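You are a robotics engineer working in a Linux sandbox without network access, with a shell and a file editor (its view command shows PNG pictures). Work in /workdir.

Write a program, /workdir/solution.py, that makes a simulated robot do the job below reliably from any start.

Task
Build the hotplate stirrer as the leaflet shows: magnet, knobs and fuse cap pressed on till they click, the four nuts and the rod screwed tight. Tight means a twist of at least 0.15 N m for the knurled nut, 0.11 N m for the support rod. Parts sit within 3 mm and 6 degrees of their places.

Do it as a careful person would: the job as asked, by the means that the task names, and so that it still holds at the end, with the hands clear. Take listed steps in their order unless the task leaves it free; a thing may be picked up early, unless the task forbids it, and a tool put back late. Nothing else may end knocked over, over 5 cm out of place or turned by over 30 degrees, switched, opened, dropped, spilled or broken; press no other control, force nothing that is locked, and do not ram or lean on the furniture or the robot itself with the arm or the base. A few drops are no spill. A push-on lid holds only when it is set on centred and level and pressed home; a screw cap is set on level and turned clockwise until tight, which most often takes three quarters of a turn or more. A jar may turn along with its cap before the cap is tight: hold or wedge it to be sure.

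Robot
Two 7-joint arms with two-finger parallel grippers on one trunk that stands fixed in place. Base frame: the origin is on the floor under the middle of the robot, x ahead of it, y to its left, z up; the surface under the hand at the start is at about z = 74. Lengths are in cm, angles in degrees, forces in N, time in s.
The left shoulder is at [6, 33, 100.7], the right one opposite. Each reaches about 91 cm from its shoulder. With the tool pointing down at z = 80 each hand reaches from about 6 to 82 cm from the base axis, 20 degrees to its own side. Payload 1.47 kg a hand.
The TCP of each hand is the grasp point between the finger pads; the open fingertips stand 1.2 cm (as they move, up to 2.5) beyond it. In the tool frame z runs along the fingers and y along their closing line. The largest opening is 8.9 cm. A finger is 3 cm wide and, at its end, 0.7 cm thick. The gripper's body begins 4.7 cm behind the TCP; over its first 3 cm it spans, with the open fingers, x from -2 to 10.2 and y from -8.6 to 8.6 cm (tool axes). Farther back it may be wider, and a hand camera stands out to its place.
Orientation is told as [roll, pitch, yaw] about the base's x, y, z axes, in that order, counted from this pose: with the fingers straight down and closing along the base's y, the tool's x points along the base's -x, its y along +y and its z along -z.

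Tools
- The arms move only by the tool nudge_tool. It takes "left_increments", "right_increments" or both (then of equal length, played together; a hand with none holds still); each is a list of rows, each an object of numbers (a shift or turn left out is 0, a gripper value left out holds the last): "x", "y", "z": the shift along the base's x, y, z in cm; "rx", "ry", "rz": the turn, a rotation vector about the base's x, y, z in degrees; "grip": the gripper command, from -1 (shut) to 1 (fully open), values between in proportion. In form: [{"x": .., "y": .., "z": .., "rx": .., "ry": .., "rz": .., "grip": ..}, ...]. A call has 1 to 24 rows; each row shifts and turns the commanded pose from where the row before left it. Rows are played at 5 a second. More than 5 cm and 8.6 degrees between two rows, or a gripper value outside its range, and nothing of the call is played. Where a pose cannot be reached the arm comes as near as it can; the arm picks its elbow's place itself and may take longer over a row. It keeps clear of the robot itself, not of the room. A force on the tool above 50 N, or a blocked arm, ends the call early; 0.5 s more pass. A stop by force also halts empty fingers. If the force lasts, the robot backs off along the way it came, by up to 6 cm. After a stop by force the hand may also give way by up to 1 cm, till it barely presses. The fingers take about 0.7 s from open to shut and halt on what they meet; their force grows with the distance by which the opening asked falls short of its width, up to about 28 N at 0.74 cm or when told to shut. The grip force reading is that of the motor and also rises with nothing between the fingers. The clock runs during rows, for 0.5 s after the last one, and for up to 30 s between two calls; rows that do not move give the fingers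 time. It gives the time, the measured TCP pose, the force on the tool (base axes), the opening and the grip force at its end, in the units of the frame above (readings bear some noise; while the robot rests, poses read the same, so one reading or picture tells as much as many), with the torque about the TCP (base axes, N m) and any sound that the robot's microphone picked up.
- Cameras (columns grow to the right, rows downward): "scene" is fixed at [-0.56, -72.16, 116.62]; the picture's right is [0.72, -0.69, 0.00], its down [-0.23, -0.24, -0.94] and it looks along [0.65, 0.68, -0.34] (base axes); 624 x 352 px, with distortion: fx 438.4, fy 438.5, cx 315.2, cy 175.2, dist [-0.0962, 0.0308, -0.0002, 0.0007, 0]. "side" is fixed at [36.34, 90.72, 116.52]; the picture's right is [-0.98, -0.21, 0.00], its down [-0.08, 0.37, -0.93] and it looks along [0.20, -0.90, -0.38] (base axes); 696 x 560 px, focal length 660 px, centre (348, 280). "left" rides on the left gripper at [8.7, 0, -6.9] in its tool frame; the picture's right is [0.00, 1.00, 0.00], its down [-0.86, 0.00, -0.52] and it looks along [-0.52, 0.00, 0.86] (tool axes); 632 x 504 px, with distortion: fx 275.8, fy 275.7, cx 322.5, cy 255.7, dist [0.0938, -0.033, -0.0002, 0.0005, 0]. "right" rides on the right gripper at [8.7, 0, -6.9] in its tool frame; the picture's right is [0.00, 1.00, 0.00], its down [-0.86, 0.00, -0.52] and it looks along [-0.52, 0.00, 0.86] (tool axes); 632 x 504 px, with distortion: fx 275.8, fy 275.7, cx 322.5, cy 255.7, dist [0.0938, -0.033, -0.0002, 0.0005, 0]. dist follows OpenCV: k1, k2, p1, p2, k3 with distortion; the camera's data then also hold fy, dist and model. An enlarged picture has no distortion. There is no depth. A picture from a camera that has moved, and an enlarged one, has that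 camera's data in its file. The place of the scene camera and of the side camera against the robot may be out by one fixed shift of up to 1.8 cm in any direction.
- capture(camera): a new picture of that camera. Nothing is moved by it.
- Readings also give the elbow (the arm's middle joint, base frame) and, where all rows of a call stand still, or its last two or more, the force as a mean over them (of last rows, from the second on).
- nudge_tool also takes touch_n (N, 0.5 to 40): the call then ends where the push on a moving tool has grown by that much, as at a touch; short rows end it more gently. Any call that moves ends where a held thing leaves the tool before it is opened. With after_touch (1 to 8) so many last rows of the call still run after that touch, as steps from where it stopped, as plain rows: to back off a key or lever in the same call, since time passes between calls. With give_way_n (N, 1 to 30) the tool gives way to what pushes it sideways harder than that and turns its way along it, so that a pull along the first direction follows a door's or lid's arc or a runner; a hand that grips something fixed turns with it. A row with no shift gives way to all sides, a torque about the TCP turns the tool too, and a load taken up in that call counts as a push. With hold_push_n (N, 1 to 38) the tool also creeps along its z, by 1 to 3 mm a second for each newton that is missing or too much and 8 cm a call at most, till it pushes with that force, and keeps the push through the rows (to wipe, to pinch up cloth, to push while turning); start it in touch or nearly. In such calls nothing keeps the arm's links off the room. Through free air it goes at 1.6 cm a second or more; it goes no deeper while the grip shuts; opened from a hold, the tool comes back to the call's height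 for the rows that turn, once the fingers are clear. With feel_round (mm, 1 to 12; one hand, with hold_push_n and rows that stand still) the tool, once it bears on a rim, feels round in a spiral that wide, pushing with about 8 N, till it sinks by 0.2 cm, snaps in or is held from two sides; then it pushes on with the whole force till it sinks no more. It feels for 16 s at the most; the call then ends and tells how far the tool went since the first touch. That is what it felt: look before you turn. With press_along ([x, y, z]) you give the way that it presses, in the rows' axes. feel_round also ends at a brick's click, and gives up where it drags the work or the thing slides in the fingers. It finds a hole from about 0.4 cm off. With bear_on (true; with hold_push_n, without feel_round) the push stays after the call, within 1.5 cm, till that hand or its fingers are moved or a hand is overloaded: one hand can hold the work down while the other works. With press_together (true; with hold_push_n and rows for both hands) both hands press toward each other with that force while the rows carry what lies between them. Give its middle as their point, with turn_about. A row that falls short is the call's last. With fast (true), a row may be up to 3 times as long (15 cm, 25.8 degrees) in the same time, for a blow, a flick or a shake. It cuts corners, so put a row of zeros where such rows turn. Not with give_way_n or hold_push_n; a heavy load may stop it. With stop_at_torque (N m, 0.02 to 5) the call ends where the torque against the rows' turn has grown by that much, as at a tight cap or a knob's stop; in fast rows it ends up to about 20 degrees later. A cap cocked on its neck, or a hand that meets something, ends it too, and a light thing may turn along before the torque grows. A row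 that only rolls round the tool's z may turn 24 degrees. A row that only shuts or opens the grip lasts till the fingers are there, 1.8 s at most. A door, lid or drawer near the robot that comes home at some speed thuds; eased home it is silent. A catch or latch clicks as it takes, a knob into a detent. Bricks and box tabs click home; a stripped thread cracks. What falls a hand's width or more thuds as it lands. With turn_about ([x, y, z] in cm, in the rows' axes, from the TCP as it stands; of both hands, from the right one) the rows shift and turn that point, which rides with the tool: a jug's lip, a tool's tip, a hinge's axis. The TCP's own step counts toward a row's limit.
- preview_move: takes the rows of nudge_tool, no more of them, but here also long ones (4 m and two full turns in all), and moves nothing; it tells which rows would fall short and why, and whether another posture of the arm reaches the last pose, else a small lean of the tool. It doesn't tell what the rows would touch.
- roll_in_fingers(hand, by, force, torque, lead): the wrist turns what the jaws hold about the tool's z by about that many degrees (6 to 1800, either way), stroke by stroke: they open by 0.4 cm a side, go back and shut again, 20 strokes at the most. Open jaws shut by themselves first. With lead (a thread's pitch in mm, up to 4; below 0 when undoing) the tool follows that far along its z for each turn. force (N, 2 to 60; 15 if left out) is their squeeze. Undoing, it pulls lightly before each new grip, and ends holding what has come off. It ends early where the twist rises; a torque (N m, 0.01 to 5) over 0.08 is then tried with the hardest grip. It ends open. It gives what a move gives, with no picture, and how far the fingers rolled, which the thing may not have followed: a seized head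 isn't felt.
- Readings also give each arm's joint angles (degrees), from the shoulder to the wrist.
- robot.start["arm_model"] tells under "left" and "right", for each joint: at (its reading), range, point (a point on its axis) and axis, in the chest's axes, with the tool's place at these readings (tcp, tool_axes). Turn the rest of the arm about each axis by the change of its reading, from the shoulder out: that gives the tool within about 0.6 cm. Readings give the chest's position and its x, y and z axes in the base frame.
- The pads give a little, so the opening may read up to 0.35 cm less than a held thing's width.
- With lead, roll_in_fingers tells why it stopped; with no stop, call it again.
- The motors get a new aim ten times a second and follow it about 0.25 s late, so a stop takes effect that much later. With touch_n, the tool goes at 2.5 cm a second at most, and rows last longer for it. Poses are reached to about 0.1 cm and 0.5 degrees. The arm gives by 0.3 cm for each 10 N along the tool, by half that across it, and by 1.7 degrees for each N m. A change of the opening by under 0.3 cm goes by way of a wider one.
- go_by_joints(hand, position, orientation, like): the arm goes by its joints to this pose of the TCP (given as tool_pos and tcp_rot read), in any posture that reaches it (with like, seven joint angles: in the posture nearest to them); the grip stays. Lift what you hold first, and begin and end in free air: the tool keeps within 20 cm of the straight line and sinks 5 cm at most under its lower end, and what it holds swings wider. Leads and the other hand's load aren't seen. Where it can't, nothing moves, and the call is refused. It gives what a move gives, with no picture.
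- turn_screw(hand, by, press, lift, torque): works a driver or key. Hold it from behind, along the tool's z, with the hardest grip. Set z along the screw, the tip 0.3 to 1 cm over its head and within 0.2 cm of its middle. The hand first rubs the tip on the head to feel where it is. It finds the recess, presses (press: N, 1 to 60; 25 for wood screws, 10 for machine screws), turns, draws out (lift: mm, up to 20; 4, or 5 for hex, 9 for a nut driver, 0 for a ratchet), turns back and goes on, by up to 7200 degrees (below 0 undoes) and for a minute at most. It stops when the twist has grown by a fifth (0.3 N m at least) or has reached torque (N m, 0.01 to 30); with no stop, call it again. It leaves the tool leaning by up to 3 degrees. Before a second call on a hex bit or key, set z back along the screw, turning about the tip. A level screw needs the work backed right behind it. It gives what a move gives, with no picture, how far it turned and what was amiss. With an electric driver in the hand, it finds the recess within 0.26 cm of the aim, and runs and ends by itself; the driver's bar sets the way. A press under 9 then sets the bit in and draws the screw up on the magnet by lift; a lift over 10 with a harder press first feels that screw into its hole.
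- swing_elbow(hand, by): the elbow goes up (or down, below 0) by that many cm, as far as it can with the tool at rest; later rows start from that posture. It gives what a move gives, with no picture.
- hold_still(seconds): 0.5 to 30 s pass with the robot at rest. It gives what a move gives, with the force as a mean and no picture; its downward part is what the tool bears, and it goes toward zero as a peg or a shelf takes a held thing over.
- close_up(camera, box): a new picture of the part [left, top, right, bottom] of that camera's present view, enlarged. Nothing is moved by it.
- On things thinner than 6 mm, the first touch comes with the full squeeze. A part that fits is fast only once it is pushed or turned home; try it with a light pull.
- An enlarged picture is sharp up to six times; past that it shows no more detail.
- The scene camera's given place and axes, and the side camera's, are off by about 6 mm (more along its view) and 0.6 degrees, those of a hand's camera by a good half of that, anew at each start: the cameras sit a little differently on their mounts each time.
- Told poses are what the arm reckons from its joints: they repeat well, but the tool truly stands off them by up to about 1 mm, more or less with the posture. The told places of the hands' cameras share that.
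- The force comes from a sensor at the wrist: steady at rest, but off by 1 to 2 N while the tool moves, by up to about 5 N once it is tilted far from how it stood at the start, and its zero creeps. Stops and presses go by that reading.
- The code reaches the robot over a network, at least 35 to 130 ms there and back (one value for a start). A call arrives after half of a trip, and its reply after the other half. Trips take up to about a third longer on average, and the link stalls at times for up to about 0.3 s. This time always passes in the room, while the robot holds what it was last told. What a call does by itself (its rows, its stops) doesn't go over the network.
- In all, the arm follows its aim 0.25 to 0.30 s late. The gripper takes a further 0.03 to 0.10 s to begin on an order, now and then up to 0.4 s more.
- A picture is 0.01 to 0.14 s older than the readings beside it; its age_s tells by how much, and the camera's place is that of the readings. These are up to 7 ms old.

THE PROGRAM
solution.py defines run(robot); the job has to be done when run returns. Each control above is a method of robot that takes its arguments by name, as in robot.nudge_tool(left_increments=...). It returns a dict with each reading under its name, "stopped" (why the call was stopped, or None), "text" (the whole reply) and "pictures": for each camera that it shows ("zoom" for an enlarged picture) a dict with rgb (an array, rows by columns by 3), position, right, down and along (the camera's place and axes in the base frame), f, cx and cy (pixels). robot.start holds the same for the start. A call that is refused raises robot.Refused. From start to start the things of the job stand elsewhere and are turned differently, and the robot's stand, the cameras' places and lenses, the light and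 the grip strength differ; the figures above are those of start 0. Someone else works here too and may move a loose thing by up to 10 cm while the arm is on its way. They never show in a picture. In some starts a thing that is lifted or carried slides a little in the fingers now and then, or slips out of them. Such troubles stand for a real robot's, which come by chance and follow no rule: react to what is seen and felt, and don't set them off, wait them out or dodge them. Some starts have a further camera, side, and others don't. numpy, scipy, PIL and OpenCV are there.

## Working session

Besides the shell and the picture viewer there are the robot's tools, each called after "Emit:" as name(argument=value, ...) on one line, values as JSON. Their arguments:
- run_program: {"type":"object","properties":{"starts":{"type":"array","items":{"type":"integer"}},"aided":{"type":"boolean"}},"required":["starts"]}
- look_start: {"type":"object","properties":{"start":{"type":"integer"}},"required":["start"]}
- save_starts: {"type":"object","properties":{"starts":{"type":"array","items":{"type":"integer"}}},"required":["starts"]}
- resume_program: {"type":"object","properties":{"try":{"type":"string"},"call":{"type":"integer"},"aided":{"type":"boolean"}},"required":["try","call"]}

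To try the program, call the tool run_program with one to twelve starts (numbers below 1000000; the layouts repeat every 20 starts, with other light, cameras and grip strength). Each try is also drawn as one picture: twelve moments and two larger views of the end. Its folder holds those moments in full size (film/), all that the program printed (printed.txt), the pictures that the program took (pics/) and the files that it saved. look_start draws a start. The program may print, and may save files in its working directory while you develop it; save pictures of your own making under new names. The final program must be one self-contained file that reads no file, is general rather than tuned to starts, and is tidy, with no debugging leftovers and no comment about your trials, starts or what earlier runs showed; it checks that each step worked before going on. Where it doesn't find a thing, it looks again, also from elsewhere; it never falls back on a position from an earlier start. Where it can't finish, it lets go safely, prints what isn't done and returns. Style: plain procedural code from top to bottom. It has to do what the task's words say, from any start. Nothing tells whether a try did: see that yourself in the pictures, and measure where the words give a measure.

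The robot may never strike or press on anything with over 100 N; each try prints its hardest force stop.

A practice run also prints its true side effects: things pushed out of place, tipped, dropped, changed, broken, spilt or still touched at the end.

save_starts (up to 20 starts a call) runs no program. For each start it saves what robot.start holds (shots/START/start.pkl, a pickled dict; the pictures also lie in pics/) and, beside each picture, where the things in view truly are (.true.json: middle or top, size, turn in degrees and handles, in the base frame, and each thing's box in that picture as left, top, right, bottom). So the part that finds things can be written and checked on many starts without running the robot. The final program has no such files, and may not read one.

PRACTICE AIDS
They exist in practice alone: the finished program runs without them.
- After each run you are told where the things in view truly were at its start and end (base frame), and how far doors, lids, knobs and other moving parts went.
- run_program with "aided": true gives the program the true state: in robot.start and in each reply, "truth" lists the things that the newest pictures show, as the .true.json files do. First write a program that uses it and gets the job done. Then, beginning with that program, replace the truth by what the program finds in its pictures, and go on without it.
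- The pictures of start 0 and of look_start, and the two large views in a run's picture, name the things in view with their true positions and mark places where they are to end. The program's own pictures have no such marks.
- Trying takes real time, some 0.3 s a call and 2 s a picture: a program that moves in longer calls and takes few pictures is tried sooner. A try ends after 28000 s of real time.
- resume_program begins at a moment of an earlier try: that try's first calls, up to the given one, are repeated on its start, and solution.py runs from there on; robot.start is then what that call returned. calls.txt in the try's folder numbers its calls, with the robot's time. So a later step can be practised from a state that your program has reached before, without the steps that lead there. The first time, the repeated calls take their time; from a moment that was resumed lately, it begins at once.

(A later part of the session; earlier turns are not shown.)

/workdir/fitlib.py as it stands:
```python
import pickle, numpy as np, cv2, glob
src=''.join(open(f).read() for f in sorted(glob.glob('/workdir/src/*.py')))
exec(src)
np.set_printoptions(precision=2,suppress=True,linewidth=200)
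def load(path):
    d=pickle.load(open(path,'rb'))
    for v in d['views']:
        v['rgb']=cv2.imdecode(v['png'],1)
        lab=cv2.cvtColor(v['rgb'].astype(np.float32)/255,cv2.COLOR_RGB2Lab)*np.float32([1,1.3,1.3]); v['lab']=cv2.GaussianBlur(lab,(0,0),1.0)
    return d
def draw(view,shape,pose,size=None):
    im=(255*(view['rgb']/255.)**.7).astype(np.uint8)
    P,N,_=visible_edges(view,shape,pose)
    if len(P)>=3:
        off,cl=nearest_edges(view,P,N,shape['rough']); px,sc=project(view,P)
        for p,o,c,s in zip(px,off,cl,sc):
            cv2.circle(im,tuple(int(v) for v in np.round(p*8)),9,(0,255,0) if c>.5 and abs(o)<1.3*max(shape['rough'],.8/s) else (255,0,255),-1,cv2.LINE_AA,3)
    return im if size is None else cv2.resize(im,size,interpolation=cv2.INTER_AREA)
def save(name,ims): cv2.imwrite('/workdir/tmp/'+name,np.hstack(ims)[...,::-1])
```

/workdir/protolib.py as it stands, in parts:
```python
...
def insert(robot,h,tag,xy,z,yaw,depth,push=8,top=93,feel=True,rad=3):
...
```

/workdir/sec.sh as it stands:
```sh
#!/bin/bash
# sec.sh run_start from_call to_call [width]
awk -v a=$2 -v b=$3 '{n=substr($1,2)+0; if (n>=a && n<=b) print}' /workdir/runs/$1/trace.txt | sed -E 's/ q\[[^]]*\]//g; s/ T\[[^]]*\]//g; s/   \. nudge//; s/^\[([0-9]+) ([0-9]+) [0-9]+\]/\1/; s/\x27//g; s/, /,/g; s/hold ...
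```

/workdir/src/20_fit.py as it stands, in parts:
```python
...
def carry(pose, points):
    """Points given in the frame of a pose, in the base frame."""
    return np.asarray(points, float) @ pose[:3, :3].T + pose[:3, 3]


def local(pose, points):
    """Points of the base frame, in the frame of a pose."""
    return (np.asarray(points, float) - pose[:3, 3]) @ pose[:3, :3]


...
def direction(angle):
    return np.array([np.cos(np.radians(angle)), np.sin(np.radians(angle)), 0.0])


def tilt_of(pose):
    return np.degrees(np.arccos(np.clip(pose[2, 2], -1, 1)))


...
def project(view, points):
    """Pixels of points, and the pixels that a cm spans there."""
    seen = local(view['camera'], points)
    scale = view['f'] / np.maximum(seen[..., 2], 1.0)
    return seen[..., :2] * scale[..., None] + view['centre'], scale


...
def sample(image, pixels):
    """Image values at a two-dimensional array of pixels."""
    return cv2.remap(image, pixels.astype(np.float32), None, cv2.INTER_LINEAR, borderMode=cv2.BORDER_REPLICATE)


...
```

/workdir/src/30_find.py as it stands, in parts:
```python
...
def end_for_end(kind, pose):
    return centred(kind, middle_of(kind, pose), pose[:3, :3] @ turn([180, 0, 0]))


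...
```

View /workdir/tmp/a.png

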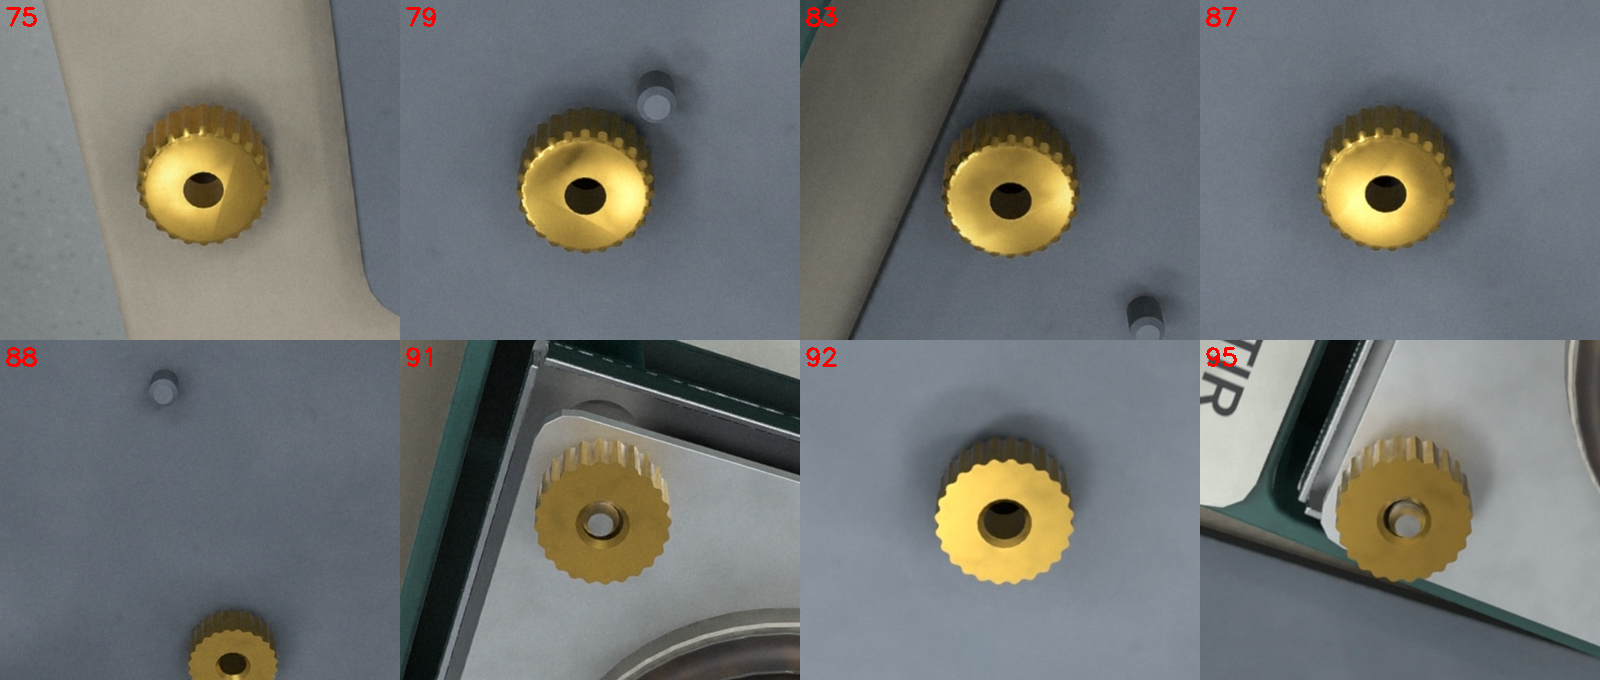

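```bash
cd /workdir; grep -h "spacer" runs/02[3-6]_*/trace.txt /dev/null | grep -v " T0$" | grep TRUE | cut -c1-170 | head -40; echo; grep -l "T180" runs/02[3-6]_*/trace.txt; grep "spacer.*T1[0-9][0-9]" runs/02[3-6]_*/trace.txt | cut -c1-200 | head -20
```

```text
[331 568 1351] check_hold #48 spacer [54.99  5.59 85.33] yaw 81.4 tilt 0.1 support 0.96 moved [ 0.04 -0.1  -0.  ] TRUE [55.0, 5.5, 85.3] -119 T1
[353 604 1426] check_hold #52 spacer [55.01 -4.26 85.45] yaw -32.3 tilt 0.2 support 0.76 moved [-0.08  0.01 -0.02] TRUE [55.2, -4.4, 85.2] -165 T1
[365 622 1481] check_hold #54 spacer [54.92 -4.22 85.32] yaw -31.9 tilt 0.3 support 0.79 moved [-0.02 -0.   -0.02] TRUE [55.1, -4.3, 85.1] -165 T1
[403 680 1644] check_hold #59 spacer [55.   -4.41 85.44] yaw -88.6 tilt 0.1 support 0.97 moved [-0.09  0.03  0.  ] TRUE [55.1, -4.3, 85.5] -159 T1
[425 713 1723] check_hold #63 spacer [45.04  5.56 85.46] yaw -12.5 tilt 0.3 support 0.99 moved [ 0.08 -0.04 -0.  ] TRUE [45.1, 5.6, 85.4] 137 T1
[386 680 1534] check_hold #50 spacer [47.86  6.19 85.6 ] yaw -36.1 tilt 0.2 support 1.00 moved [ 0.01 -0.03  0.  ] TRUE [47.8, 6.2, 85.6] -132 T1
[414 720 1644] check_hold #54 spacer [47.48 -3.78 85.52] yaw -6.5 tilt 0.4 support 0.97 moved [-0.06  0.02 -0.01] TRUE [47.5, -3.8, 85.5] -159 T1
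[313 560 1324] inspect #44 spacer [ 32.16 -28.8   74.91] yaw -179.5 tilt 91.0 support 0.69 moved [ 0.02  0.09 -0.89] TRUE [32.3, -28.9, 74.7] 2 T90
[326 594 1377] inspect #45 spacer [ 32.28 -28.93  74.68] yaw 1.3 tilt 94.3 support 0.78 moved [ 0.12 -0.13 -0.22] TRUE [32.3, -28.9, 74.7] 2 T90
[339 626 1429] inspect #46 spacer [ 32.28 -28.94  74.63] yaw 61.5 tilt 94.1 support 0.70 moved [-0.   -0.01 -0.05] TRUE [32.3, -28.9, 74.7] 2 T90
[352 661 1489] inspect #47 spacer [ 32.23 -28.97  74.69] yaw 65.7 tilt 93.5 support 0.66 moved [-0.05 -0.03  0.05] TRUE [32.3, -28.9, 74.7] 2 T90
[365 694 1540] inspect #48 spacer [ 32.17 -28.86  74.88] yaw -70.0 tilt 88.9 support 0.66 moved [-0.06  0.11  0.19] TRUE [32.3, -28.9, 74.7] 2 T90
[378 726 1600] inspect #49 spacer [ 32.17 -28.86  74.88] yaw 100.9 tilt 91.1 support 0.66 moved [0.   0.01 0.  ] TRUE [32.3, -28.9, 74.7] 2 T90
[398 761 1666] inspect #50 spacer [ 39.24 -22.41  75.33] yaw -88.0 tilt 87.8 support 0.64 moved [ 1.79 -0.43 -0.67] TRUE [39.3, -22.6, 75.3] -15 T90
[407 782 1709] check_hold #51 spacer [48.79  8.44 85.52] yaw -65.3 tilt 0.5 support 0.71 moved [ 0.02 -0.02  0.03] TRUE [48.8, 8.4, 85.5] -42 T178
[418 796 1759] seen_home #53 spacer [48.52  8.54 80.93] yaw -65.3 tilt 0.2 support 0.89 moved [-0.07  0.01 -0.02] TRUE [48.7, 8.6, 81.0] -42 T180
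[433 818 1799] check_hold #55 spacer [38.48 18.24 85.54] yaw -9.3 tilt 0.3 support 0.93 moved [0.11 0.   0.01] TRUE [38.5, 18.2, 85.6] 46 T1
[461 858 1882] check_hold #59 spacer [38.66  8.05 85.5 ] yaw -74.4 tilt 0.3 support 0.88 moved [-0.04 -0.11  0.  ] TRUE [38.8, 7.9, 85.4] 45 T1
[518 950 1993] check_hold #60 spacer [57.19 -1.37 85.5 ] yaw 13.0 tilt 0.4 support 0.99 moved [ 0.04 -0.01  0.  ] TRUE [57.1, -1.4, 85.5] 26 T1
[342 601 1354] check_hold #43 spacer [62.28 -5.67 85.4 ] yaw -27.5 tilt 0.3 support 0.99 moved [-0.02  0.06 -0.  ] TRUE [62.3, -5.7, 85.5] -122 T1
[370 642 1463] check_hold #47 spacer [ 62.55 -15.75  85.45] yaw -88.6 tilt 0.3 support 0.93 moved [ 0.1   0.12 -0.01] TRUE [62.5, -15.9, 85.5] 121 T1
[396 682 1566] check_hold #51 spacer [52.27 -6.04 85.53] yaw -47.6 tilt 0.3 support 1.00 moved [ 0.06  0.04 -0.  ] TRUE [52.4, -6.1, 85.5] -108 T1
[414 709 1637] inspect #55 spacer [ 83.44 -32.17  74.64] yaw -69.5 tilt 92.0 support 0.69 moved [ 0.57 -0.21 -1.16] TRUE [83.4, -32.2, 74.7] -176 T90
[429 737 1695] inspect #56 spacer [ 57.61 -32.98  75.44] yaw -0.0 tilt 0.0 support 0.93 moved [ 0.09 -0.05 -0.44] TRUE [57.6, -33.0, 75.6] -127 T180
[440 752 1728] check_hold #57 spacer [ 52.24 -15.85  85.47] yaw -48.2 tilt 0.4 support 0.96 moved [-0.03  0.16 -0.02] TRUE [52.3, -16.0, 85.4] -103 T180
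[453 783 1851] seen_home #59 spacer [ 52.37 -16.04  80.98] yaw -48.3 tilt 0.6 support 1.00 moved [0.02 0.02 0.1 ] TRUE [52.4, -16.1, 81.0] -126 T180
[450 803 1733] check_hold #60 spacer [53.56 -1.66 85.54] yaw 54.3 tilt 0.4 support 0.87 moved [0.05 0.02 0.01] TRUE [53.4, -1.7, 85.7] 30 T1
[340 578 1332] check_hold #46 spacer [56.19  7.51 85.56] yaw 21.8 tilt 0.2 support 0.87 moved [0.06 0.06 0.01] TRUE [56.2, 7.5, 85.6] 13 T1
[362 617 1405] check_hold #50 spacer [56.61 -2.57 85.48] yaw -45.7 tilt 0.1 support 0.82 moved [ 0.06 -0.13  0.01] TRUE [56.6, -2.6, 85.5] 101 T1
[383 649 1489] check_hold #54 spacer [46.23  7.22 85.51] yaw 6.5 tilt 0.3 support 0.95 moved [0.07 0.02 0.01] TRUE [46.2, 7.2, 85.5] 101 T1
[337 591 1309] check_hold #45 spacer [52.7  -4.52 85.55] yaw 42.8 tilt 0.2 support 0.98 moved [-0.01  0.02  0.  ] TRUE [52.7, -4.5, 85.5] 91 T1
[363 636 1401] check_hold #49 spacer [ 52.81 -14.53  85.47] yaw -40.8 tilt 0.4 support 1.00 moved [ 0.02 -0.05  0.  ] TRUE [52.8, -14.5, 85.4] -128 T1
[407 698 1555] inspect #56 spacer [ 73.15 -29.57  75.  ] yaw 58.5 tilt 86.3 support 0.76 moved [ 0.44 -0.02 -0.8 ] TRUE [73.2, -29.5, 74.7] 175 T90
[420 721 1595] inspect #57 spacer [ 72.89 -29.96  75.43] yaw -172.9 tilt 64.8 support 0.31 moved [-0.26 -0.39  0.43] TRUE [76.7, -36.7, 74.7] -98 T90
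[443 774 1694] inspect #58 spacer [ 76.63 -36.75  74.98] yaw -94.1 tilt 87.5 support 0.78 moved [ 0.36 -0.27 -0.82] TRUE [76.7, -36.7, 74.7] -98 T90
[457 803 1747] inspect #59 spacer [ 67.55 -36.1   75.71] yaw 0.0 tilt 0.0 support 0.92 moved [ 0.12 -0.11 -0.2 ] TRUE [67.5, -36.1, 75.6] -3 T180
[463 816 1770] check_hold #60 spacer [ 42.78 -14.73  85.48] yaw -8.6 tilt 0.4 support 0.97 moved [-0.06 -0.03  0.  ] TRUE [42.8, -14.7, 85.5] 27 T180
[470 827 1804] seen_home #62 spacer [ 42.78 -14.69  81.03] yaw -8.5 tilt 0.4 support 1.00 moved [-0.01  0.04  0.1 ] TRUE [42.8, -14.7, 81.0] 27 T180
[308 537 1253] check_hold #47 spacer [48.86 -9.63 85.47] yaw -33.9 tilt 0.2 support 0.78 moved [ 0.09 -0.05  0.01] TRUE [48.7, -9.6, 85.5] -100 T1
[327 574 1334] check_hold #51 spacer [48.68  0.57 85.54] yaw 108.7 tilt 0.4 support 0.99 moved [0.06 0.11 0.02] TRUE [48.6, 0.4, 85.5] -17 T1

runs/024_start123/trace.txt
runs/024_start127/trace.txt
runs/024_start130/trace.txt
runs/025_start147/trace.txt
runs/025_start151/trace.txt
runs/026_start161/trace.txt
runs/026_start164/trace.txt
runs/026_start171/trace.txt
runs/026_start177/trace.txt
runs/024_start123/trace.txt:[407 782 1709] check_hold #51 spacer [48.79  8.44 85.52] yaw -65.3 tilt 0.5 support 0.71 moved [ 0.02 -0.02  0.03] TRUE [48.8, 8.4, 85.5] -42 T178
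runs/024_start123/trace.txt:[418 796 1759] seen_home #53 spacer [48.52  8.54 80.93] yaw -65.3 tilt 0.2 support 0.89 moved [-0.07  0.01 -0.02] TRUE [48.7, 8.6, 81.0] -42 T180
runs/024_start127/trace.txt:[429 737 1695] inspect #56 spacer [ 57.61 -32.98  75.44] yaw -0.0 tilt 0.0 support 0.93 moved [ 0.09 -0.05 -0.44] TRUE [57.6, -33.0, 75.6] -127 T180
runs/024_start127/trace.txt:[440 752 1728] check_hold #57 spacer [ 52.24 -15.85  85.47] yaw -48.2 tilt 0.4 support 0.96 moved [-0.03  0.16 -0.02] TRUE [52.3, -16.0, 85.4] -103 T180
runs/024_start127/trace.txt:[453 783 1851] seen_home #59 spacer [ 52.37 -16.04  80.98] yaw -48.3 tilt 0.6 support 1.00 moved [0.02 0.02 0.1 ] TRUE [52.4, -16.1, 81.0] -126 T180
runs/024_start130/trace.txt:[457 803 1747] inspect #59 spacer [ 67.55 -36.1   75.71] yaw 0.0 tilt 0.0 support 0.92 moved [ 0.12 -0.11 -0.2 ] TRUE [67.5, -36.1, 75.6] -3 T180
runs/024_start130/trace.txt:[463 816 1770] check_hold #60 spacer [ 42.78 -14.73  85.48] yaw -8.6 tilt 0.4 support 0.97 moved [-0.06 -0.03  0.  ] TRUE [42.8, -14.7, 85.5] 27 T180
runs/024_start130/trace.txt:[470 827 1804] seen_home #62 spacer [ 42.78 -14.69  81.03] yaw -8.5 tilt 0.4 support 1.00 moved [-0.01  0.04  0.1 ] TRUE [42.8, -14.7, 81.0] 27 T180
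runs/025_start147/trace.txt:[221 410 989] inspect #27 spacer [ 56.94 -32.49  75.56] yaw -0.0 tilt 0.0 support 0.98 moved [-0.07 -0.02 -0.32] TRUE [56.9, -32.6, 75.6] -127 T180
runs/025_start147/trace.txt:[233 427 1020] check_hold #28 spacer [52.09 -5.78 85.46] yaw -50.6 tilt 0.2 support 0.99 moved [ 0.02  0.04 -0.01] TRUE [52.1, -5.9, 85.4] -96 T180
runs/025_start147/trace.txt:[244 442 1056] seen_home #30 spacer [51.83 -5.81 80.95] yaw -50.6 tilt 0.6 support 1.00 moved [ 0.    0.04 -0.  ] TRUE [51.9, -5.9, 81.0] -135 T180
runs/025_start147/trace.txt:[267 491 1137] inspect #31 spacer [44.48 16.83 77.85] yaw 160.2 tilt 110.1 support 0.29 moved [ 0.27 -2.68  2.05] TRUE [51.9, -5.9, 81.0] -135 T180
runs/025_start151/trace.txt:[128 259 622] inspect #13 spacer [ 37.1  -24.67  75.6 ] yaw -0.0 tilt 0.0 support 0.98 moved [ 0.03  0.38 -0.33] TRUE [37.1, -24.7, 75.6] 83 T180
runs/025_start151/trace.txt:[134 273 654] check_hold #14 spacer [51.09 11.74 85.47] yaw -39.9 tilt 0.3 support 0.85 moved [ 0.1  -0.01  0.01] TRUE [51.1, 11.7, 85.5] 106 T180
runs/025_start151/trace.txt:[147 290 702] seen_home #16 spacer [50.92 11.73 80.93] yaw -39.9 tilt 0.3 support 0.94 moved [-0.01  0.04 -0.02] TRUE [50.9, 11.7, 81.0] 106 T180
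runs/026_start161/trace.txt:[440 818 1620] inspect #61 spacer [64.86 -9.15 75.6 ] yaw -0.0 tilt 0.0 support 0.96 moved [-0.18 -0.14 -0.34] TRUE [64.8, -9.1, 75.6] 142 T180
runs/026_start161/trace.txt:[450 832 1652] check_hold #62 spacer [47.88  1.9  85.55] yaw -146.1 tilt 0.4 support 0.92 moved [ 0.03 -0.08  0.01] TRUE [47.8, 1.9, 85.5] 153 T179
runs/026_start161/trace.txt:[460 847 1694] seen_home #64 spacer [47.81  1.99 80.96] yaw -146.1 tilt 0.3 support 0.99 moved [0.04 0.01 0.01] TRUE [47.8, 2.0, 81.0] 152 T180
runs/026_start164/trace.txt:[381 649 1371] inspect #57 spacer [ 51.57 -21.99  75.65] yaw 0.0 tilt 0.0 support 0.99 moved [ 0.03  0.04 -0.2 ] TRUE [51.6, -22.0, 75.6] -98 T180
runs/026_start164/trace.txt:[390 662 1395] check_hold #58 spacer [39.86 -8.42 85.62] yaw -137.5 tilt 0.3 support 0.94 moved [0.03 0.12 0.  ] TRUE [39.9, -8.4, 85.6] -76 T179
```

```bash
cd /workdir; ./sec.sh 026_start175 596 726 170 | cut -c1-170 | grep -v "^[0-9]*  1  " | head -75
```

```text
597  9  r [56.72,-34.07,85.92] [0.0,-0.1,-81.5] F[0.0,-0.5,-0.2] w3.55/0  
598 inspect #73 nut [ 56.72 -34.1   75.14] yaw -0.0 tilt 0.0 support 0.95 moved [-0.01  0.05  0.24] 
598 plan right cost 0.1 lean 0 drop 0.00 take [ 56.72 -34.11  77.31] w68 put [58.14 -2.79 85.66] w72 cpu 0.1
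598 pick nut
599  3  r [56.69,-34.13,80.77] [-0.1,-0.1,-68.9] F[-0.2,-0.6,-0.1] w3.28/0  
600  10 {touch_n: 4} r [56.67,-34.14,77.26] [-0.2,-0.1,-68.9] F[-0.5,-0.4,-0.1] w3.28/0  
602 lift
603  5 {touch_n: 9} r [56.74,-34.09,79.29] [0.3,0.0,-68.9] F[-0.4,-0.1,-0.4] w2.21/28  
603 put_in (nut,7.109999999999999,-5.0,8.3,9.33,4)
604  16  r [58.19,-2.7,87.24] [0.3,0.0,-41.8] F[-0.1,-0.6,-0.3] w2.21/28  
605 check_hold #74 nut [58.23 -2.76 85.04] yaw -41.8 tilt 0.3 support 0.93 moved [ 0.03 -0.07  0.  ] 
606 track_housing #75 housing [51.08  2.3  78.65] yaw -1.1 tilt 0.0 support 0.87 moved [-0.03 -0.02 -0.  ] TRUE [51.0,2.4,78.7] -1 T0
610  2 {touch_n: 4} r [58.07,-2.77,86.54] [-0.1,0.1,-41.6] F[-0.3,0.0,-0.4] w2.21/28  
611  10 {touch_n: 2.5} r [58.09,-2.82,85.57] [0.0,0.1,-41.6] F[-1.2,-0.8,0.4] w2.21/28 STOP 10 (right hand): the force on the tool changed by as much as was asked; the 
612  5 {HP: 4} r [58.09,-2.82,85.57] [0.0,0.1,-41.6] F[-1.89,-1.4,3.34] w2.21/28  
612 screw_down
612 free_windings (15,339) cpu 0.1
615  12 {stop_at_torque: 0.06} r [58.08,-2.75,85.48] [0.0,-0.1,50.9] F[-2.8,0.4,3.2] w2.21/28  
617  14  r [58.11,-2.78,85.24] [-0.2,0.3,15.4] F[0.0,-0.2,-0.1] w2.88/0  
620  14 {stop_at_torque: 0.06} r [58.07,-2.77,85.39] [0.4,-0.3,50.7] F[-3.0,2.2,-0.1] w2.03/28  
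622  14  r [58.11,-2.91,85.4] [0.1,-0.2,14.7] F[0.4,-0.3,-0.4] w2.88/0  
624  14 {stop_at_torque: 0.06} r [58.04,-2.78,85.33] [-0.1,0.0,-132.1] F[-1.0,1.2,0.3] w2.03/28 STOP 8 (right hand): the torque grew by the amount asked; the commanded po
627  8 {stop_at_torque: 0.06} r [58.07,-2.75,85.28] [0.2,0.3,50.8] F[-0.8,-0.4,0.2] w2.03/28  
629  14  r [58.02,-2.74,85.3] [-0.2,0.2,15.6] F[0.2,0.0,-0.1] w2.88/0  
631  14 {stop_at_torque: 0.06} r [58.02,-2.78,85.17] [-0.2,0.1,51.0] F[-0.8,-0.2,2.1] w2.03/28  
633  14  r [58.03,-2.75,85.1] [-0.2,0.3,15.5] F[0.3,-0.1,0.1] w2.88/0  
636  14 {stop_at_torque: 0.06} r [58.06,-2.79,85.27] [0.4,-0.2,2.4] F[0.0,1.2,-0.1] w2.03/28 STOP 2 (right hand): the torque grew by the amount asked; the commanded pose 
639  13 {stop_at_torque: 0.06} r [58.06,-2.8,85.26] [0.3,-0.1,-30.9] F[0.0,-0.7,-0.1] w2.03/28 STOP 3 (right hand): the torque grew by the amount asked; the commanded pos
640 tighten_nut
642  20 {stop_at_torque: 0.205} r [58.04,-2.79,85.25] [0.3,-0.1,-70.9] F[0.2,-0.4,-0.2] w2.03/27  
643  5  r [58.04,-2.79,85.24] [0.3,-0.1,-78.5] F[0.0,0.3,-0.1] w2.03/28  
645  8  r [58.07,-2.79,85.29] [0.5,-0.3,-30.9] F[0.4,0.1,-0.3] w2.88/0  
647  20 {stop_at_torque: 0.205} r [58.04,-2.82,85.24] [0.5,-0.2,-70.8] F[0.0,-0.1,0.1] w2.03/28  
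648  5  r [58.04,-2.82,85.24] [0.5,-0.2,-78.4] F[-0.2,0.1,0.0] w2.03/28  
650  8  r [58.04,-2.81,85.28] [0.3,0.0,-30.8] F[0.3,0.1,-0.5] w2.88/0  
652  20 {stop_at_torque: 0.205} r [58.05,-2.81,85.28] [0.3,0.0,-70.8] F[0.0,0.3,0.0] w2.03/28  
653  5  r [58.04,-2.82,85.27] [0.3,0.0,-78.2] F[0.1,0.3,-0.1] w2.03/28  
655  8  r [58.1,-2.78,85.31] [0.3,-0.2,-30.9] F[0.1,-0.2,-0.3] w2.88/0  
657  20 {stop_at_torque: 0.205} r [58.03,-2.76,85.17] [0.2,0.2,-70.7] F[-0.9,3.0,0.1] w2.03/28  
658  5  r [58.03,-2.76,85.17] [0.1,0.1,-78.4] F[-0.8,2.9,-0.1] w2.03/28  
660  8  r [58.08,-2.81,85.23] [0.3,-0.3,-30.9] F[0.2,0.3,-0.1] w2.88/0  
662  20 {stop_at_torque: 0.205} r [58.03,-2.82,85.25] [0.2,-0.3,-70.8] F[-0.2,0.7,0.0] w2.03/28  
663  5  r [58.04,-2.83,85.25] [0.2,-0.3,-78.4] F[0.1,0.4,0.3] w2.03/28  
665  8  r [58.06,-2.75,85.28] [0.4,-0.1,-31.0] F[0.2,0.3,0.2] w2.88/0  
667  20 {stop_at_torque: 0.205} r [58.04,-2.8,85.28] [0.3,-0.2,-70.8] F[0.4,0.8,-0.2] w2.03/28  
668  5  r [58.03,-2.8,85.28] [0.3,-0.1,-78.2] F[0.3,-0.2,-0.3] w2.03/28  
670  8  r [58.03,-2.75,85.26] [0.5,-0.3,-31.3] F[0.4,0.3,-0.1] w2.88/0  
672  20 {stop_at_torque: 0.205} r [58.02,-2.78,85.25] [0.4,-0.3,-71.0] F[0.0,0.3,-0.2] w2.03/28  
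673  5  r [58.02,-2.78,85.25] [0.4,-0.3,-78.7] F[-0.1,0.3,0.0] w2.03/28  
675  8  r [58.09,-2.79,85.25] [0.5,0.0,-31.0] F[0.2,0.4,-0.2] w2.88/0  
677  20 {stop_at_torque: 0.205} r [58.04,-2.85,85.25] [0.3,0.1,-71.2] F[-0.4,-3.1,0.7] w2.03/28  
678  5  r [58.04,-2.85,85.25] [0.3,0.0,-78.5] F[-0.2,-3.5,0.7] w2.03/28  
680  8  r [58.12,-2.73,85.27] [0.5,-0.1,-30.9] F[0.0,0.2,0.1] w2.88/0  
682  20 {stop_at_torque: 0.205} r [58.07,-2.9,85.23] [0.1,-0.3,-70.8] F[-2.2,-1.6,0.6] w2.03/28  
683  5  r [58.06,-2.9,85.23] [0.1,-0.3,-78.3] F[-2.7,-2.1,0.5] w2.03/28  
685  8  r [58.16,-2.84,85.24] [0.0,0.1,-30.9] F[-0.4,0.1,0.1] w2.88/0  
687  20 {stop_at_torque: 0.205} r [58.08,-2.9,85.2] [-0.3,0.2,-70.6] F[-3.1,-1.9,1.1] w2.03/28  
688  5  r [58.07,-2.91,85.19] [-0.3,0.2,-78.1] F[-2.7,-2.3,0.8] w2.03/28  
690  8  r [58.0,-2.77,85.22] [0.0,-0.2,-30.9] F[0.2,0.4,-0.2] w2.88/0  
690 TROUBLE in build_in RuntimeError(the nut does not get tight)
690 recover
690 let_go
692  5  r [58.04,-2.82,89.21] [0.0,-0.3,-30.9] F[-0.1,0.1,-0.1] w3.55/0  
692 build_in (nut,7.109999999999999,-5.0,8.3,9.33,4)
693  3  r [58.13,-2.89,93.82] [0.2,-0.1,-29.6] F[-0.2,0.3,-0.1] w3.55/0  
695  10  r [58.13,-2.83,93.8] [0.1,0.0,-90.0] F[0.1,0.1,-0.1] w3.55/0  
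696 inspect #76 nut [58.14 -2.87 82.83] yaw -0.1 tilt 0.0 support 0.97 moved [0.02 0.02 0.03] 
696 plan left cost 0.5 lean 0 drop 0.00 take [58.14 -2.87 85.03] w124 put [58.1  -2.83 85.66] w128 cpu 0.1
696 pick nut
697  20  r [56.75,-56.64,104.08] [-0.2,0.1,-145.1] F[0.1,0.5,0.0] w3.55/0  
698  20  l [58.11,-2.92,104.03] [0.2,-0.2,89.4] F[0.4,0.3,0.1] w3.33/0  
699  8  l [58.16,-2.84,88.38] [0.0,0.2,88.9] F[0.5,0.5,0.2] w3.33/0  
703  10 {touch_n: 4} l [58.1,-2.85,85.01] [0.1,0.0,89.1] F[-0.1,0.2,0.2] w3.33/0  
704 screw_down
704 free_windings (339,15) cpu 0.2
```

```bash
cd /workdir; grep "inspect.*spacer" runs/026_start16[14]/trace.txt runs/026_start171/trace.txt | cut -c1-190; python3 - <<'E'
import pickle, cv2, numpy as np, glob
ims={0:[],180:[]}
for f in sorted(glob.glob('runs/02[456]_*/fits/*inspect_spacer.jpg')):
    d=pickle.load(open(f[:f.index('_inspect')]+'.pkl','rb'))
    if not d['truth'] or d['support']<0.8: continue
    t=round(d['truth']['tilt'])
    if t not in ims or len(ims[t])>=5: continue
    im=cv2.imdecode(d['views'][0]['png'],1)[...,::-1]
    h,w=im.shape[:2]
    c=cv2.resize(im[h//2-110:h//2+110,w//2-110:w//2+110].copy(),(380,380),interpolation=cv2.INTER_CUBIC)
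    cv2.putText(c,'T%d'%t,(5,25),0,0.8,(0,0,255),2)
    ims[t].append(c)
cv2.imwrite('tmp/a.png',np.vstack([np.hstack(ims[0]),np.hstack(ims[180])]))
E
```

```text
runs/026_start161/trace.txt:[354 678 1299] inspect #48 spacer [ 53.92 -30.07  75.7 ] yaw -0.0 tilt 0.0 support 0.98 moved [-0.32  0.14 -0.1 ] TRUE [53.9, -30.0, 75.6] 44 T0
runs/026_start161/trace.txt:[378 716 1386] inspect #52 spacer [55.39 -9.67 75.65] yaw 0.0 tilt 0.0 support 0.99 moved [-0.2   0.03 -0.15] TRUE [55.3, -9.6, 75.6] 163 T0
runs/026_start161/trace.txt:[404 752 1459] inspect #56 spacer [ 71.35 -14.8   75.7 ] yaw 0.0 tilt 0.0 support 1.00 moved [-0.5   0.15 -0.1 ] TRUE [71.3, -14.8, 75.6] -140 T0
runs/026_start161/trace.txt:[424 786 1538] inspect #60 spacer [ 77.1  -18.67  74.81] yaw 35.9 tilt 94.8 support 0.69 moved [ 0.41 -0.51 -0.99] TRUE [77.0, -18.6, 74.7] -179 T90
runs/026_start161/trace.txt:[440 818 1620] inspect #61 spacer [64.86 -9.15 75.6 ] yaw -0.0 tilt 0.0 support 0.96 moved [-0.18 -0.14 -0.34] TRUE [64.8, -9.1, 75.6] 142 T180
runs/026_start164/trace.txt:[284 495 1062] inspect #44 spacer [ 29.34 -33.06  75.6 ] yaw -0.0 tilt 0.0 support 0.99 moved [-0.04  0.27 -0.2 ] TRUE [29.4, -33.1, 75.6] -49 T0
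runs/026_start164/trace.txt:[311 542 1155] inspect #48 spacer [ 33.15 -37.5   75.63] yaw -0.0 tilt 0.0 support 0.99 moved [-0.1   0.32 -0.17] TRUE [33.2, -37.5, 75.6] -33 T0
runs/026_start164/trace.txt:[336 579 1230] inspect #52 spacer [ 49.26 -38.67  75.66] yaw -0.0 tilt 0.0 support 0.98 moved [-0.09  0.4  -0.14] TRUE [49.3, -38.7, 75.6] 168 T0
runs/026_start164/trace.txt:[362 617 1308] inspect #56 spacer [ 62.48 -17.98  74.8 ] yaw -127.4 tilt 87.2 support 0.84 moved [ 0.2   0.12 -1.  ] TRUE [62.6, -18.0, 74.7] 4 T90
runs/026_start164/trace.txt:[381 649 1371] inspect #57 spacer [ 51.57 -21.99  75.65] yaw 0.0 tilt 0.0 support 0.99 moved [ 0.03  0.04 -0.2 ] TRUE [51.6, -22.0, 75.6] -98 T180
runs/026_start171/trace.txt:[288 537 1100] inspect #41 spacer [ 31.55 -24.86  74.83] yaw -75.2 tilt 88.6 support 0.80 moved [-0.05 -0.13 -0.97] TRUE [31.5, -24.8, 74.7] -177 T90
runs/026_start171/trace.txt:[303 566 1152] inspect #42 spacer [ 37.49 -25.18  75.56] yaw 0.0 tilt 0.0 support 0.99 moved [ 0.02 -0.13 -0.33] TRUE [37.5, -25.1, 75.6] 141 T180
runs/026_start171/trace.txt:[324 601 1225] inspect #46 spacer [ 34.1  -15.46  75.66] yaw -179.5 tilt 0.0 support 0.91 moved [-0.11 -0.19 -0.14] TRUE [34.1, -15.4, 75.6] 128 T0
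runs/026_start171/trace.txt:[347 636 1311] inspect #50 spacer [ 37.81 -33.94  75.71] yaw 0.0 tilt 0.0 support 1.00 moved [-0.25  0.19 -0.09] TRUE [37.8, -33.9, 75.6] 69 T0
runs/026_start171/trace.txt:[368 670 1389] inspect #54 spacer [ 59.27 -14.65  75.61] yaw 0.0 tilt 0.0 support 1.00 moved [-0.37 -0.08 -0.19] TRUE [59.3, -14.6, 75.6] 139 T0
```

View /workdir/tmp/a.png

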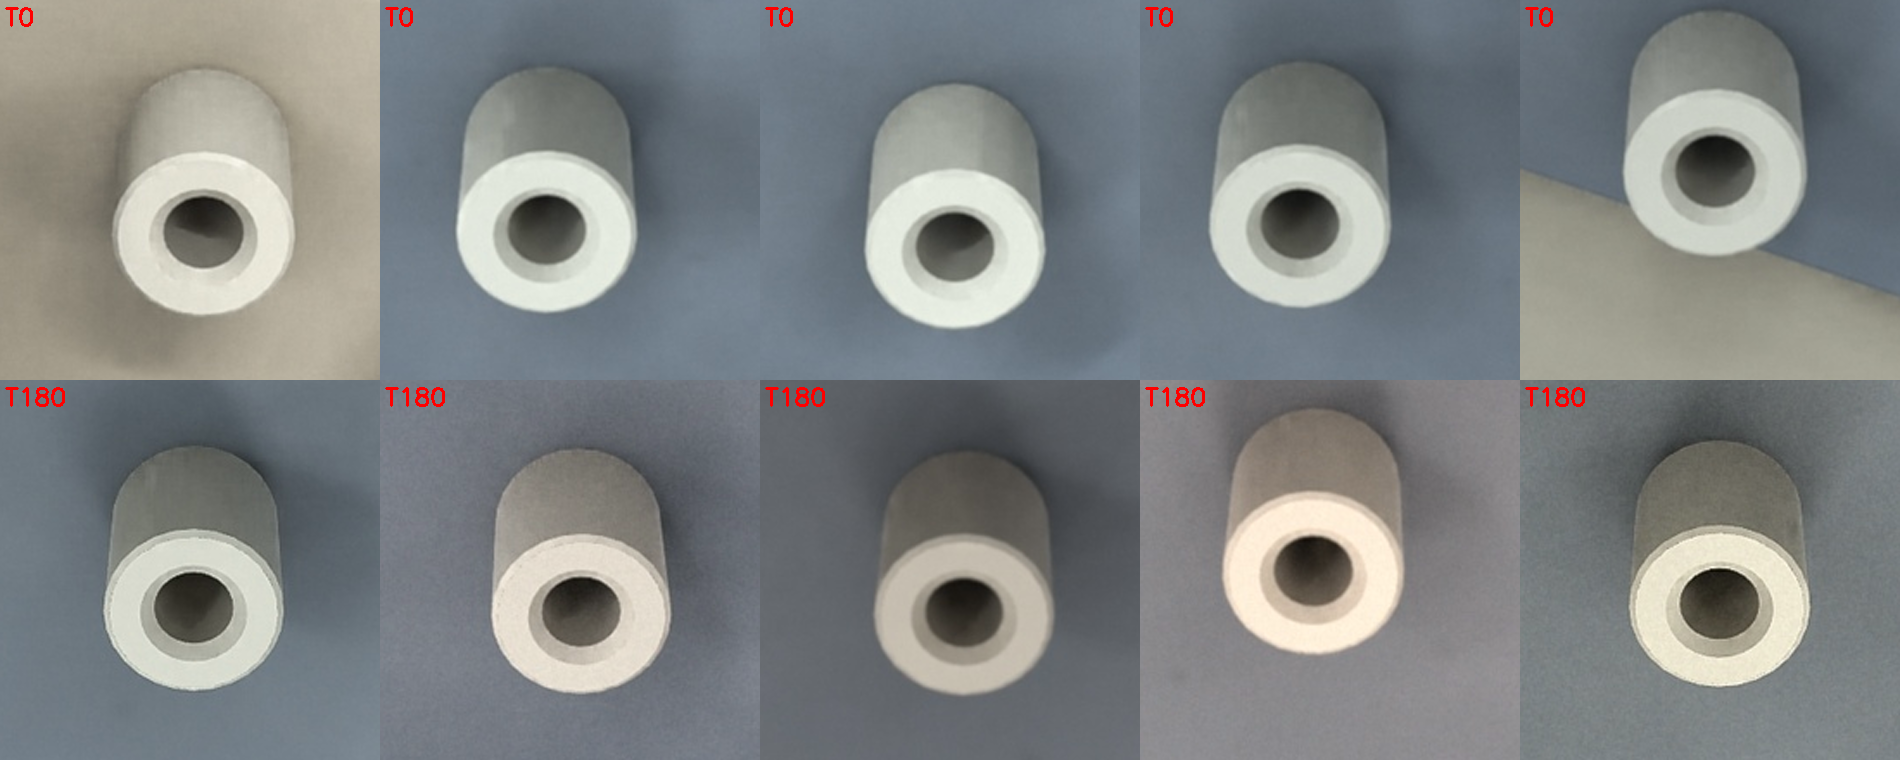

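```bash
cd /workdir; cat > tmp/t_nutface.py <<'E'
import sys; sys.path.insert(0,'/workdir')
from fitlib import *
out=[]
for f in sorted(glob.glob('runs/02[456]_*/fits/*inspect_nut.jpg')):
    d=load(f[:f.index('_inspect')]+'.pkl')
    if d['support']<0.5: continue
    pose=d['pose']; views=d['views']; kind='nut'; height=1.0
    ends=[pose,end_for_end(kind,pose)]
    eyes=[(local(end,v['camera'][:3,3])-[0,0,height],v,i) for v in views for i,end in enumerate(ends)]
    eye,view,index=max(eyes,key=lambda e:e[0][2]/np.linalg.norm(e[0]))
    res=[]
    for v in views:
        circles=[[s*direction(w)+[0,0,height] for w in range(0,360,15)] for s in (0.55,0.7,0.85)]
        L=sample(v['lab'],project(v,carry(ends[index],circles))[0])[...,0]
        lo,hi=np.percentile(L,[10,90])
        circles=[[s*direction(w)+[0,0,height] for w in range(0,360,15)] for s in (0.38,0.52)]
        M=sample(v['lab'],project(v,carry(ends[index],circles))[0])[...,0]
        res.append(((hi-lo)/hi, np.median(np.abs(M[0]-M[1]))/hi))
    out.append((f[5:-16],tilt_of(pose),d['support'],eye[2]/np.linalg.norm(eye),*np.ravel(res)))
out.sort(key=lambda o:o[4]+o[6])
for o in out[:26]: print(o[0],np.round(o[1:],3))
print(len(out))
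print('ring contrast top')
out.sort(key=lambda o:-o[5]-o[7])
for o in out[:16]: print(o[0],np.round(o[1:],3))
print([ (o[0],round(o[1])) for o in out if o[1]>5])
E
python3 tmp/t_nutface.py
```

```text
026_start179/fits/096 [0.   0.94 0.9  0.08 0.15 0.01 0.57]
026_start179/fits/088 [0.   0.89 0.85 0.05 0.34 0.06 0.34]
026_start179/fits/095 [0.   0.93 0.9  0.14 0.18 0.02 0.53]
024_start129/fits/078 [0.   0.97 0.86 0.05 0.02 0.14 0.01]
026_start179/fits/091 [28.85  0.75  1.    0.11  0.05  0.09  0.13]
026_start179/fits/097 [0.   0.93 0.9  0.18 0.28 0.05 0.52]
026_start179/fits/092 [0.   0.81 0.9  0.17 0.54 0.1  0.53]
026_start174/fits/078 [38.02  0.99  0.93  0.09  0.05  0.19  0.01]
025_start157/fits/002 [0.   0.98 0.9  0.16 0.02 0.14 0.02]
024_start123/fits/002 [0.   0.95 0.91 0.1  0.03 0.2  0.02]
026_start177/fits/002 [0.   0.97 0.9  0.15 0.03 0.16 0.03]
026_start172/fits/002 [0.   0.97 0.91 0.14 0.03 0.18 0.02]
025_start152/fits/002 [0.   0.99 0.89 0.15 0.01 0.18 0.02]
025_start145/fits/003 [0.   0.94 0.9  0.16 0.01 0.17 0.02]
026_start172/fits/003 [0.   0.83 0.9  0.16 0.01 0.17 0.06]
025_start152/fits/005 [0.   0.94 0.89 0.15 0.02 0.19 0.02]
026_start175/fits/082 [24.04  0.94  0.88  0.25  0.06  0.09  0.04]
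025_start156/fits/002 [0.   0.97 0.9  0.17 0.01 0.19 0.02]
024_start127/fits/068 [34.51  0.92  0.87  0.2   0.03  0.16  0.02]
026_start165/fits/005 [0.   0.98 0.9  0.18 0.02 0.19 0.01]
026_start166/fits/002 [0.   0.96 0.89 0.22 0.02 0.16 0.01]
025_start146/fits/002 [0.   0.99 0.89 0.25 0.02 0.14 0.02]
026_start171/fits/070 [0.   0.99 0.89 0.2  0.01 0.19 0.01]
026_start176/fits/002 [0.   0.97 0.9  0.19 0.01 0.21 0.02]
024_start125/fits/087 [0.   0.97 0.9  0.2  0.02 0.2  0.01]
024_start120/fits/089 [23.31  0.95  0.99  0.21  0.02  0.21  0.03]
128
ring contrast top
026_start179/fits/092 [0.   0.81 0.9  0.17 0.54 0.1  0.53]
026_start179/fits/097 [0.   0.93 0.9  0.18 0.28 0.05 0.52]
026_start179/fits/096 [0.   0.94 0.9  0.08 0.15 0.01 0.57]
026_start179/fits/095 [0.   0.93 0.9  0.14 0.18 0.02 0.53]
026_start179/fits/088 [0.   0.89 0.85 0.05 0.34 0.06 0.34]
026_start172/fits/082 [0.   0.94 0.91 0.45 0.09 0.47 0.1 ]
026_start174/fits/074 [0.   0.96 0.9  0.45 0.08 0.45 0.11]
026_start179/fits/091 [28.85  0.75  1.    0.11  0.05  0.09  0.13]
026_start178/fits/072 [0.   0.99 0.9  0.39 0.12 0.4  0.06]
024_start130/fits/071 [0.   0.95 0.89 0.38 0.08 0.48 0.09]
026_start171/fits/062 [0.   0.95 0.89 0.46 0.15 0.21 0.02]
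026_start176/fits/068 [0.   0.99 0.89 0.42 0.05 0.29 0.12]
026_start174/fits/066 [0.   0.95 0.9  0.47 0.09 0.46 0.08]
024_start129/fits/070 [0.   0.97 0.9  0.4  0.08 0.42 0.08]
024_start122/fits/061 [0.   0.94 0.89 0.23 0.03 0.36 0.12]
026_start175/fits/083 [0.   0.99 0.9  0.28 0.06 0.53 0.09]
[('026_start179/fits/091', 29), ('026_start164/fits/073', 22), ('026_start171/fits/074', 25), ('026_start165/fits/071', 35), ('026_start178/fits/064', 24), ('026_start175/fits/082', 24), ('026_start174/fits/078', 38), ('024_start125/fits/083', 36), ('024_start120/fits/089', 23), ('026_start176/fits/076', 33), ('024_start127/fits/068', 35)]
```

```bash
cd /workdir; grep -n "TROUBLE\|DONE top\|DONE rod" runs/026_start164/trace.txt | cut -c1-140; awk '{n=substr($1,2)+0; if (n>=766 && n<=800) print}' runs/026_start164/trace.txt | sed -E 's/ T\[[^]]*\]//g; s/, /,/g' | cut -c1-250
```

```text
913:[770 1330 3812] DONE top
921:[775 1337 3831] TROUBLE in build_in RuntimeError('the left arm met something')
1040:[883 1538 4593] TROUBLE in build_in RuntimeError('the rod does not get tight')
1085:[918 1594 4732] TROUBLE in build_in RuntimeError('the right arm did not get to [46.  8. 94.]')
1154:[978 1694 5066] TROUBLE in build_in RuntimeError('the rod does not get tight')
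1211:[1026 1764 5243] DONE rod
[766 1326 3796]    . nudge 17  r [56.8,-56.69,103.95] [-0.2,0.0,128.0] F[0.3,-0.4,-0.1] w0.00/18 q[-13,17,-14,84,4,80,24]  
[767 1328 3803]    . nudge 8  l [44.86,-3.53,100.64] [0.1,0.2,126.7] F[0.2,-0.5,-0.2] w0.00/19 q[29,11,15,97,-3,72,-8]  
[769 1330 3809]    . nudge 5  l [39.43,1.59,98.96] [-4.5,24.7,126.1] F[0.8,-0.5,-0.2] w0.00/19 q[29,-19,14,142,8,32,-16]  
[770 1330 3812] inspect #85 top [45.24 -3.85 82.6 ] yaw 0.1 tilt 0.0 support 1.00 moved [ 0.33 -0.28  0.  ] TRUE [45.2,-3.9,82.6] 0 T0
[770 1330 3812] DONE top
[770 1330 3812] build_in ('rod',11.31,5,5.8,7.1,4)
[771 1333 3819]    . nudge 5  l [41.23,11.82,102.52] [0.0,-0.1,138.6] F[-0.2,-0.6,-0.1] w0.00/19 q[22,-13,8,121,2,72,-12]  
[773 1335 3826]    . nudge 9  l [41.2,11.53,102.43] [0.0,-0.2,78.6] F[0.1,-0.6,0.0] w0.00/19 q[28,-13,4,121,1,72,-71]  
[774 1335 3828] inspect #86 rod [40.57 12.4  85.31] yaw 0.0 tilt 0.0 support 0.86 moved [-0.66  0.7   0.84] 
[774 1335 3828] plan left cost 0.9 lean 0 drop 0.00 take [40.57 12.4  93.13] w116 put [54.12  1.4  99.13] w315 cpu 0.1
[774 1335 3828] pick rod
[775 1337 3831]    . nudge 3  l [40.81,12.14,98.42] [0.2,-0.2,83.2] F[0.3,-0.3,1.5] w0.67/2 q[27,-13,4,127,1,66,-66] stopped in row 3 (left hand): the force on the tool passed its limit at 50 N (the readings 
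[775 1337 3831] TROUBLE in build_in RuntimeError('the left arm met something')
[775 1337 3831] recover
[775 1337 3831] let_go
[776 1338 3833]    . nudge 1  l [40.78,12.14,98.4] [0.2,-0.2,83.2] F[0.29,-0.59,0.27] w1.39/0 q[27,-13,4,127,1,66,-66]  
[777 1339 3837]    . nudge 4  l [40.78,12.14,102.41] [0.2,-0.2,83.2] F[-0.1,-0.4,-0.3] w1.39/0 q[27,-14,4,122,1,72,-67]  
[777 1339 3837] build_in ('rod',11.31,5,5.8,7.1,4)
[778 1340 3838]    . nudge 2  l [40.62,12.39,103.21] [-0.1,0.1,89.1] F[0.4,-0.6,-0.2] w1.39/0 q[26,-15,4,122,1,73,-61]  
[780 1343 3844]    . nudge 9  l [40.51,12.39,103.09] [0.0,-0.1,29.3] F[0.2,-0.6,-0.4] w1.39/0 q[33,-15,-2,122,0,73,-119]  
[781 1343 3846] inspect #87 rod [40.57 12.34 85.35] yaw 0.0 tilt 0.0 support 0.83 moved [-0.   -0.06  0.2 ] 
[781 1343 3846] plan left cost 1.4 lean 0 drop 0.00 take [40.57 12.34 93.13] w58 put [54.12  1.4  99.13] w315 cpu 0.1
[781 1343 3846] pick rod
[782 1344 3849]    . nudge 1  l [40.61,12.38,103.06] [0.0,-0.1,26.7] F[0.2,-0.6,-0.4] w2.99/0 q[33,-15,-2,122,-1,73,-122]  
[783 1345 3851]    . nudge 4  l [40.53,12.34,96.66] [0.1,-0.1,26.8] F[0.1,-0.6,0.3] w2.99/0 q[33,-13,-2,130,0,62,-122]  
[784 1348 3856]    . nudge 11 {'touch_n': 4} l [40.51,12.31,93.07] [0.1,-0.1,26.8] F[-0.1,-0.5,-0.1] w2.99/0 q[33,-10,-2,134,0,56,-122]  
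[785 1349 3858]    . nudge 1  l [40.64,12.33,93.19] [-0.4,0.1,26.7] F[0.5,-0.8,0.3] w2.99/0 q[33,-10,-2,134,0,56,-122]  
[786 1350 3859]    . nudge 1  l [40.53,12.32,93.13] [0.3,0.3,26.8] F[0.2,-0.5,-0.4] w2.99/0 q[33,-10,-2,134,0,57,-122]  
[787 1350 3861]    . nudge 1  l [40.53,12.43,93.1] [0.0,-0.1,27.3] F[0.1,-0.8,-0.2] w2.99/0 q[33,-10,-2,134,0,56,-122]  
[788 1352 3863]    . nudge 1  l [40.54,12.43,93.11] [0.0,-0.1,27.3] F[0.2,-0.96,-0.09] w0.99/23 q[33,-10,-2,134,0,56,-122]  
[788 1352 3863] lift
[789 1353 3868]    . nudge 5 {'touch_n': 9} l [40.53,12.39,95.16] [0.0,-0.1,27.3] F[0.1,-0.5,-1.7] w0.99/23 q[33,-12,-2,132,0,60,-122]  
[789 1353 3868] put_in ('rod',11.31,5,5.8,7.1,4)
[790 1359 3883]    . nudge 24  l [48.52,5.99,103.29] [0.1,0.1,177.1] F[-0.3,0.2,-1.8] w0.99/23 q[27,5,6,100,0,75,30]  
[791 1362 3891]    . nudge 14  l [54.15,1.51,103.27] [0.0,0.0,-78.1] F[-0.1,-0.7,-2.3] w0.99/22 q[34,20,-1,81,0,80,135]  
[792 1363 3893]    . nudge 2  l [54.16,1.39,100.84] [0.0,0.0,-78.2] F[-0.2,-0.4,-1.7] w0.99/22 q[34,20,-1,84,0,76,135]  
[793 1363 3895] check_hold #88 rod [54.18  1.59 92.86] yaw -78.2 tilt 0.9 support 0.86 moved [ 0.02  0.2  -0.  ] 
[794 1363 3898] track_housing #89 housing [42.61 -3.59 78.65] yaw -0.0 tilt 0.0 support 0.80 moved [-0.19 -0.03 -0.  ] TRUE [42.8,-3.6,78.7] 0 T0
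[795 1365 3901]    . nudge 1  l [53.89,1.09,100.77] [0.2,0.9,-78.2] F[0.2,-0.3,-2.1] w0.99/23 q[35,20,-1,84,0,76,136]  
[796 1366 3903]    . nudge 1  l [53.89,1.05,100.91] [-0.2,1.0,-78.2] F[0.0,-0.7,-1.7] w0.99/23 q[35,21,-1,83,0,77,136]  
[797 1366 3905]    . nudge 1  l [53.9,1.2,100.78] [0.1,0.4,-78.2] F[-0.4,-0.6,-2.2] w0.99/23 q[35,20,-1,84,0,76,135]  
[798 1367 3907]    . nudge 2 {'touch_n': 4} l [53.94,1.03,100.14] [0.2,0.9,-78.2] F[0.3,-0.5,-1.7] w0.99/23 q[35,20,-1,85,0,75,136]  
[799 1368 3909]    . nudge 1  l [53.96,1.12,100.04] [-0.3,1.0,-78.2] F[-0.2,-0.8,-1.5] w0.99/23 q[35,21,-1,84,0,76,136]  
[800 1369 3911]    . nudge 1  l [53.83,1.07,100.17] [0.2,0.9,-78.2] F[0.2,-0.6,-1.6] w0.99/23 q[35,20,-1,85,0,75,136]  
```

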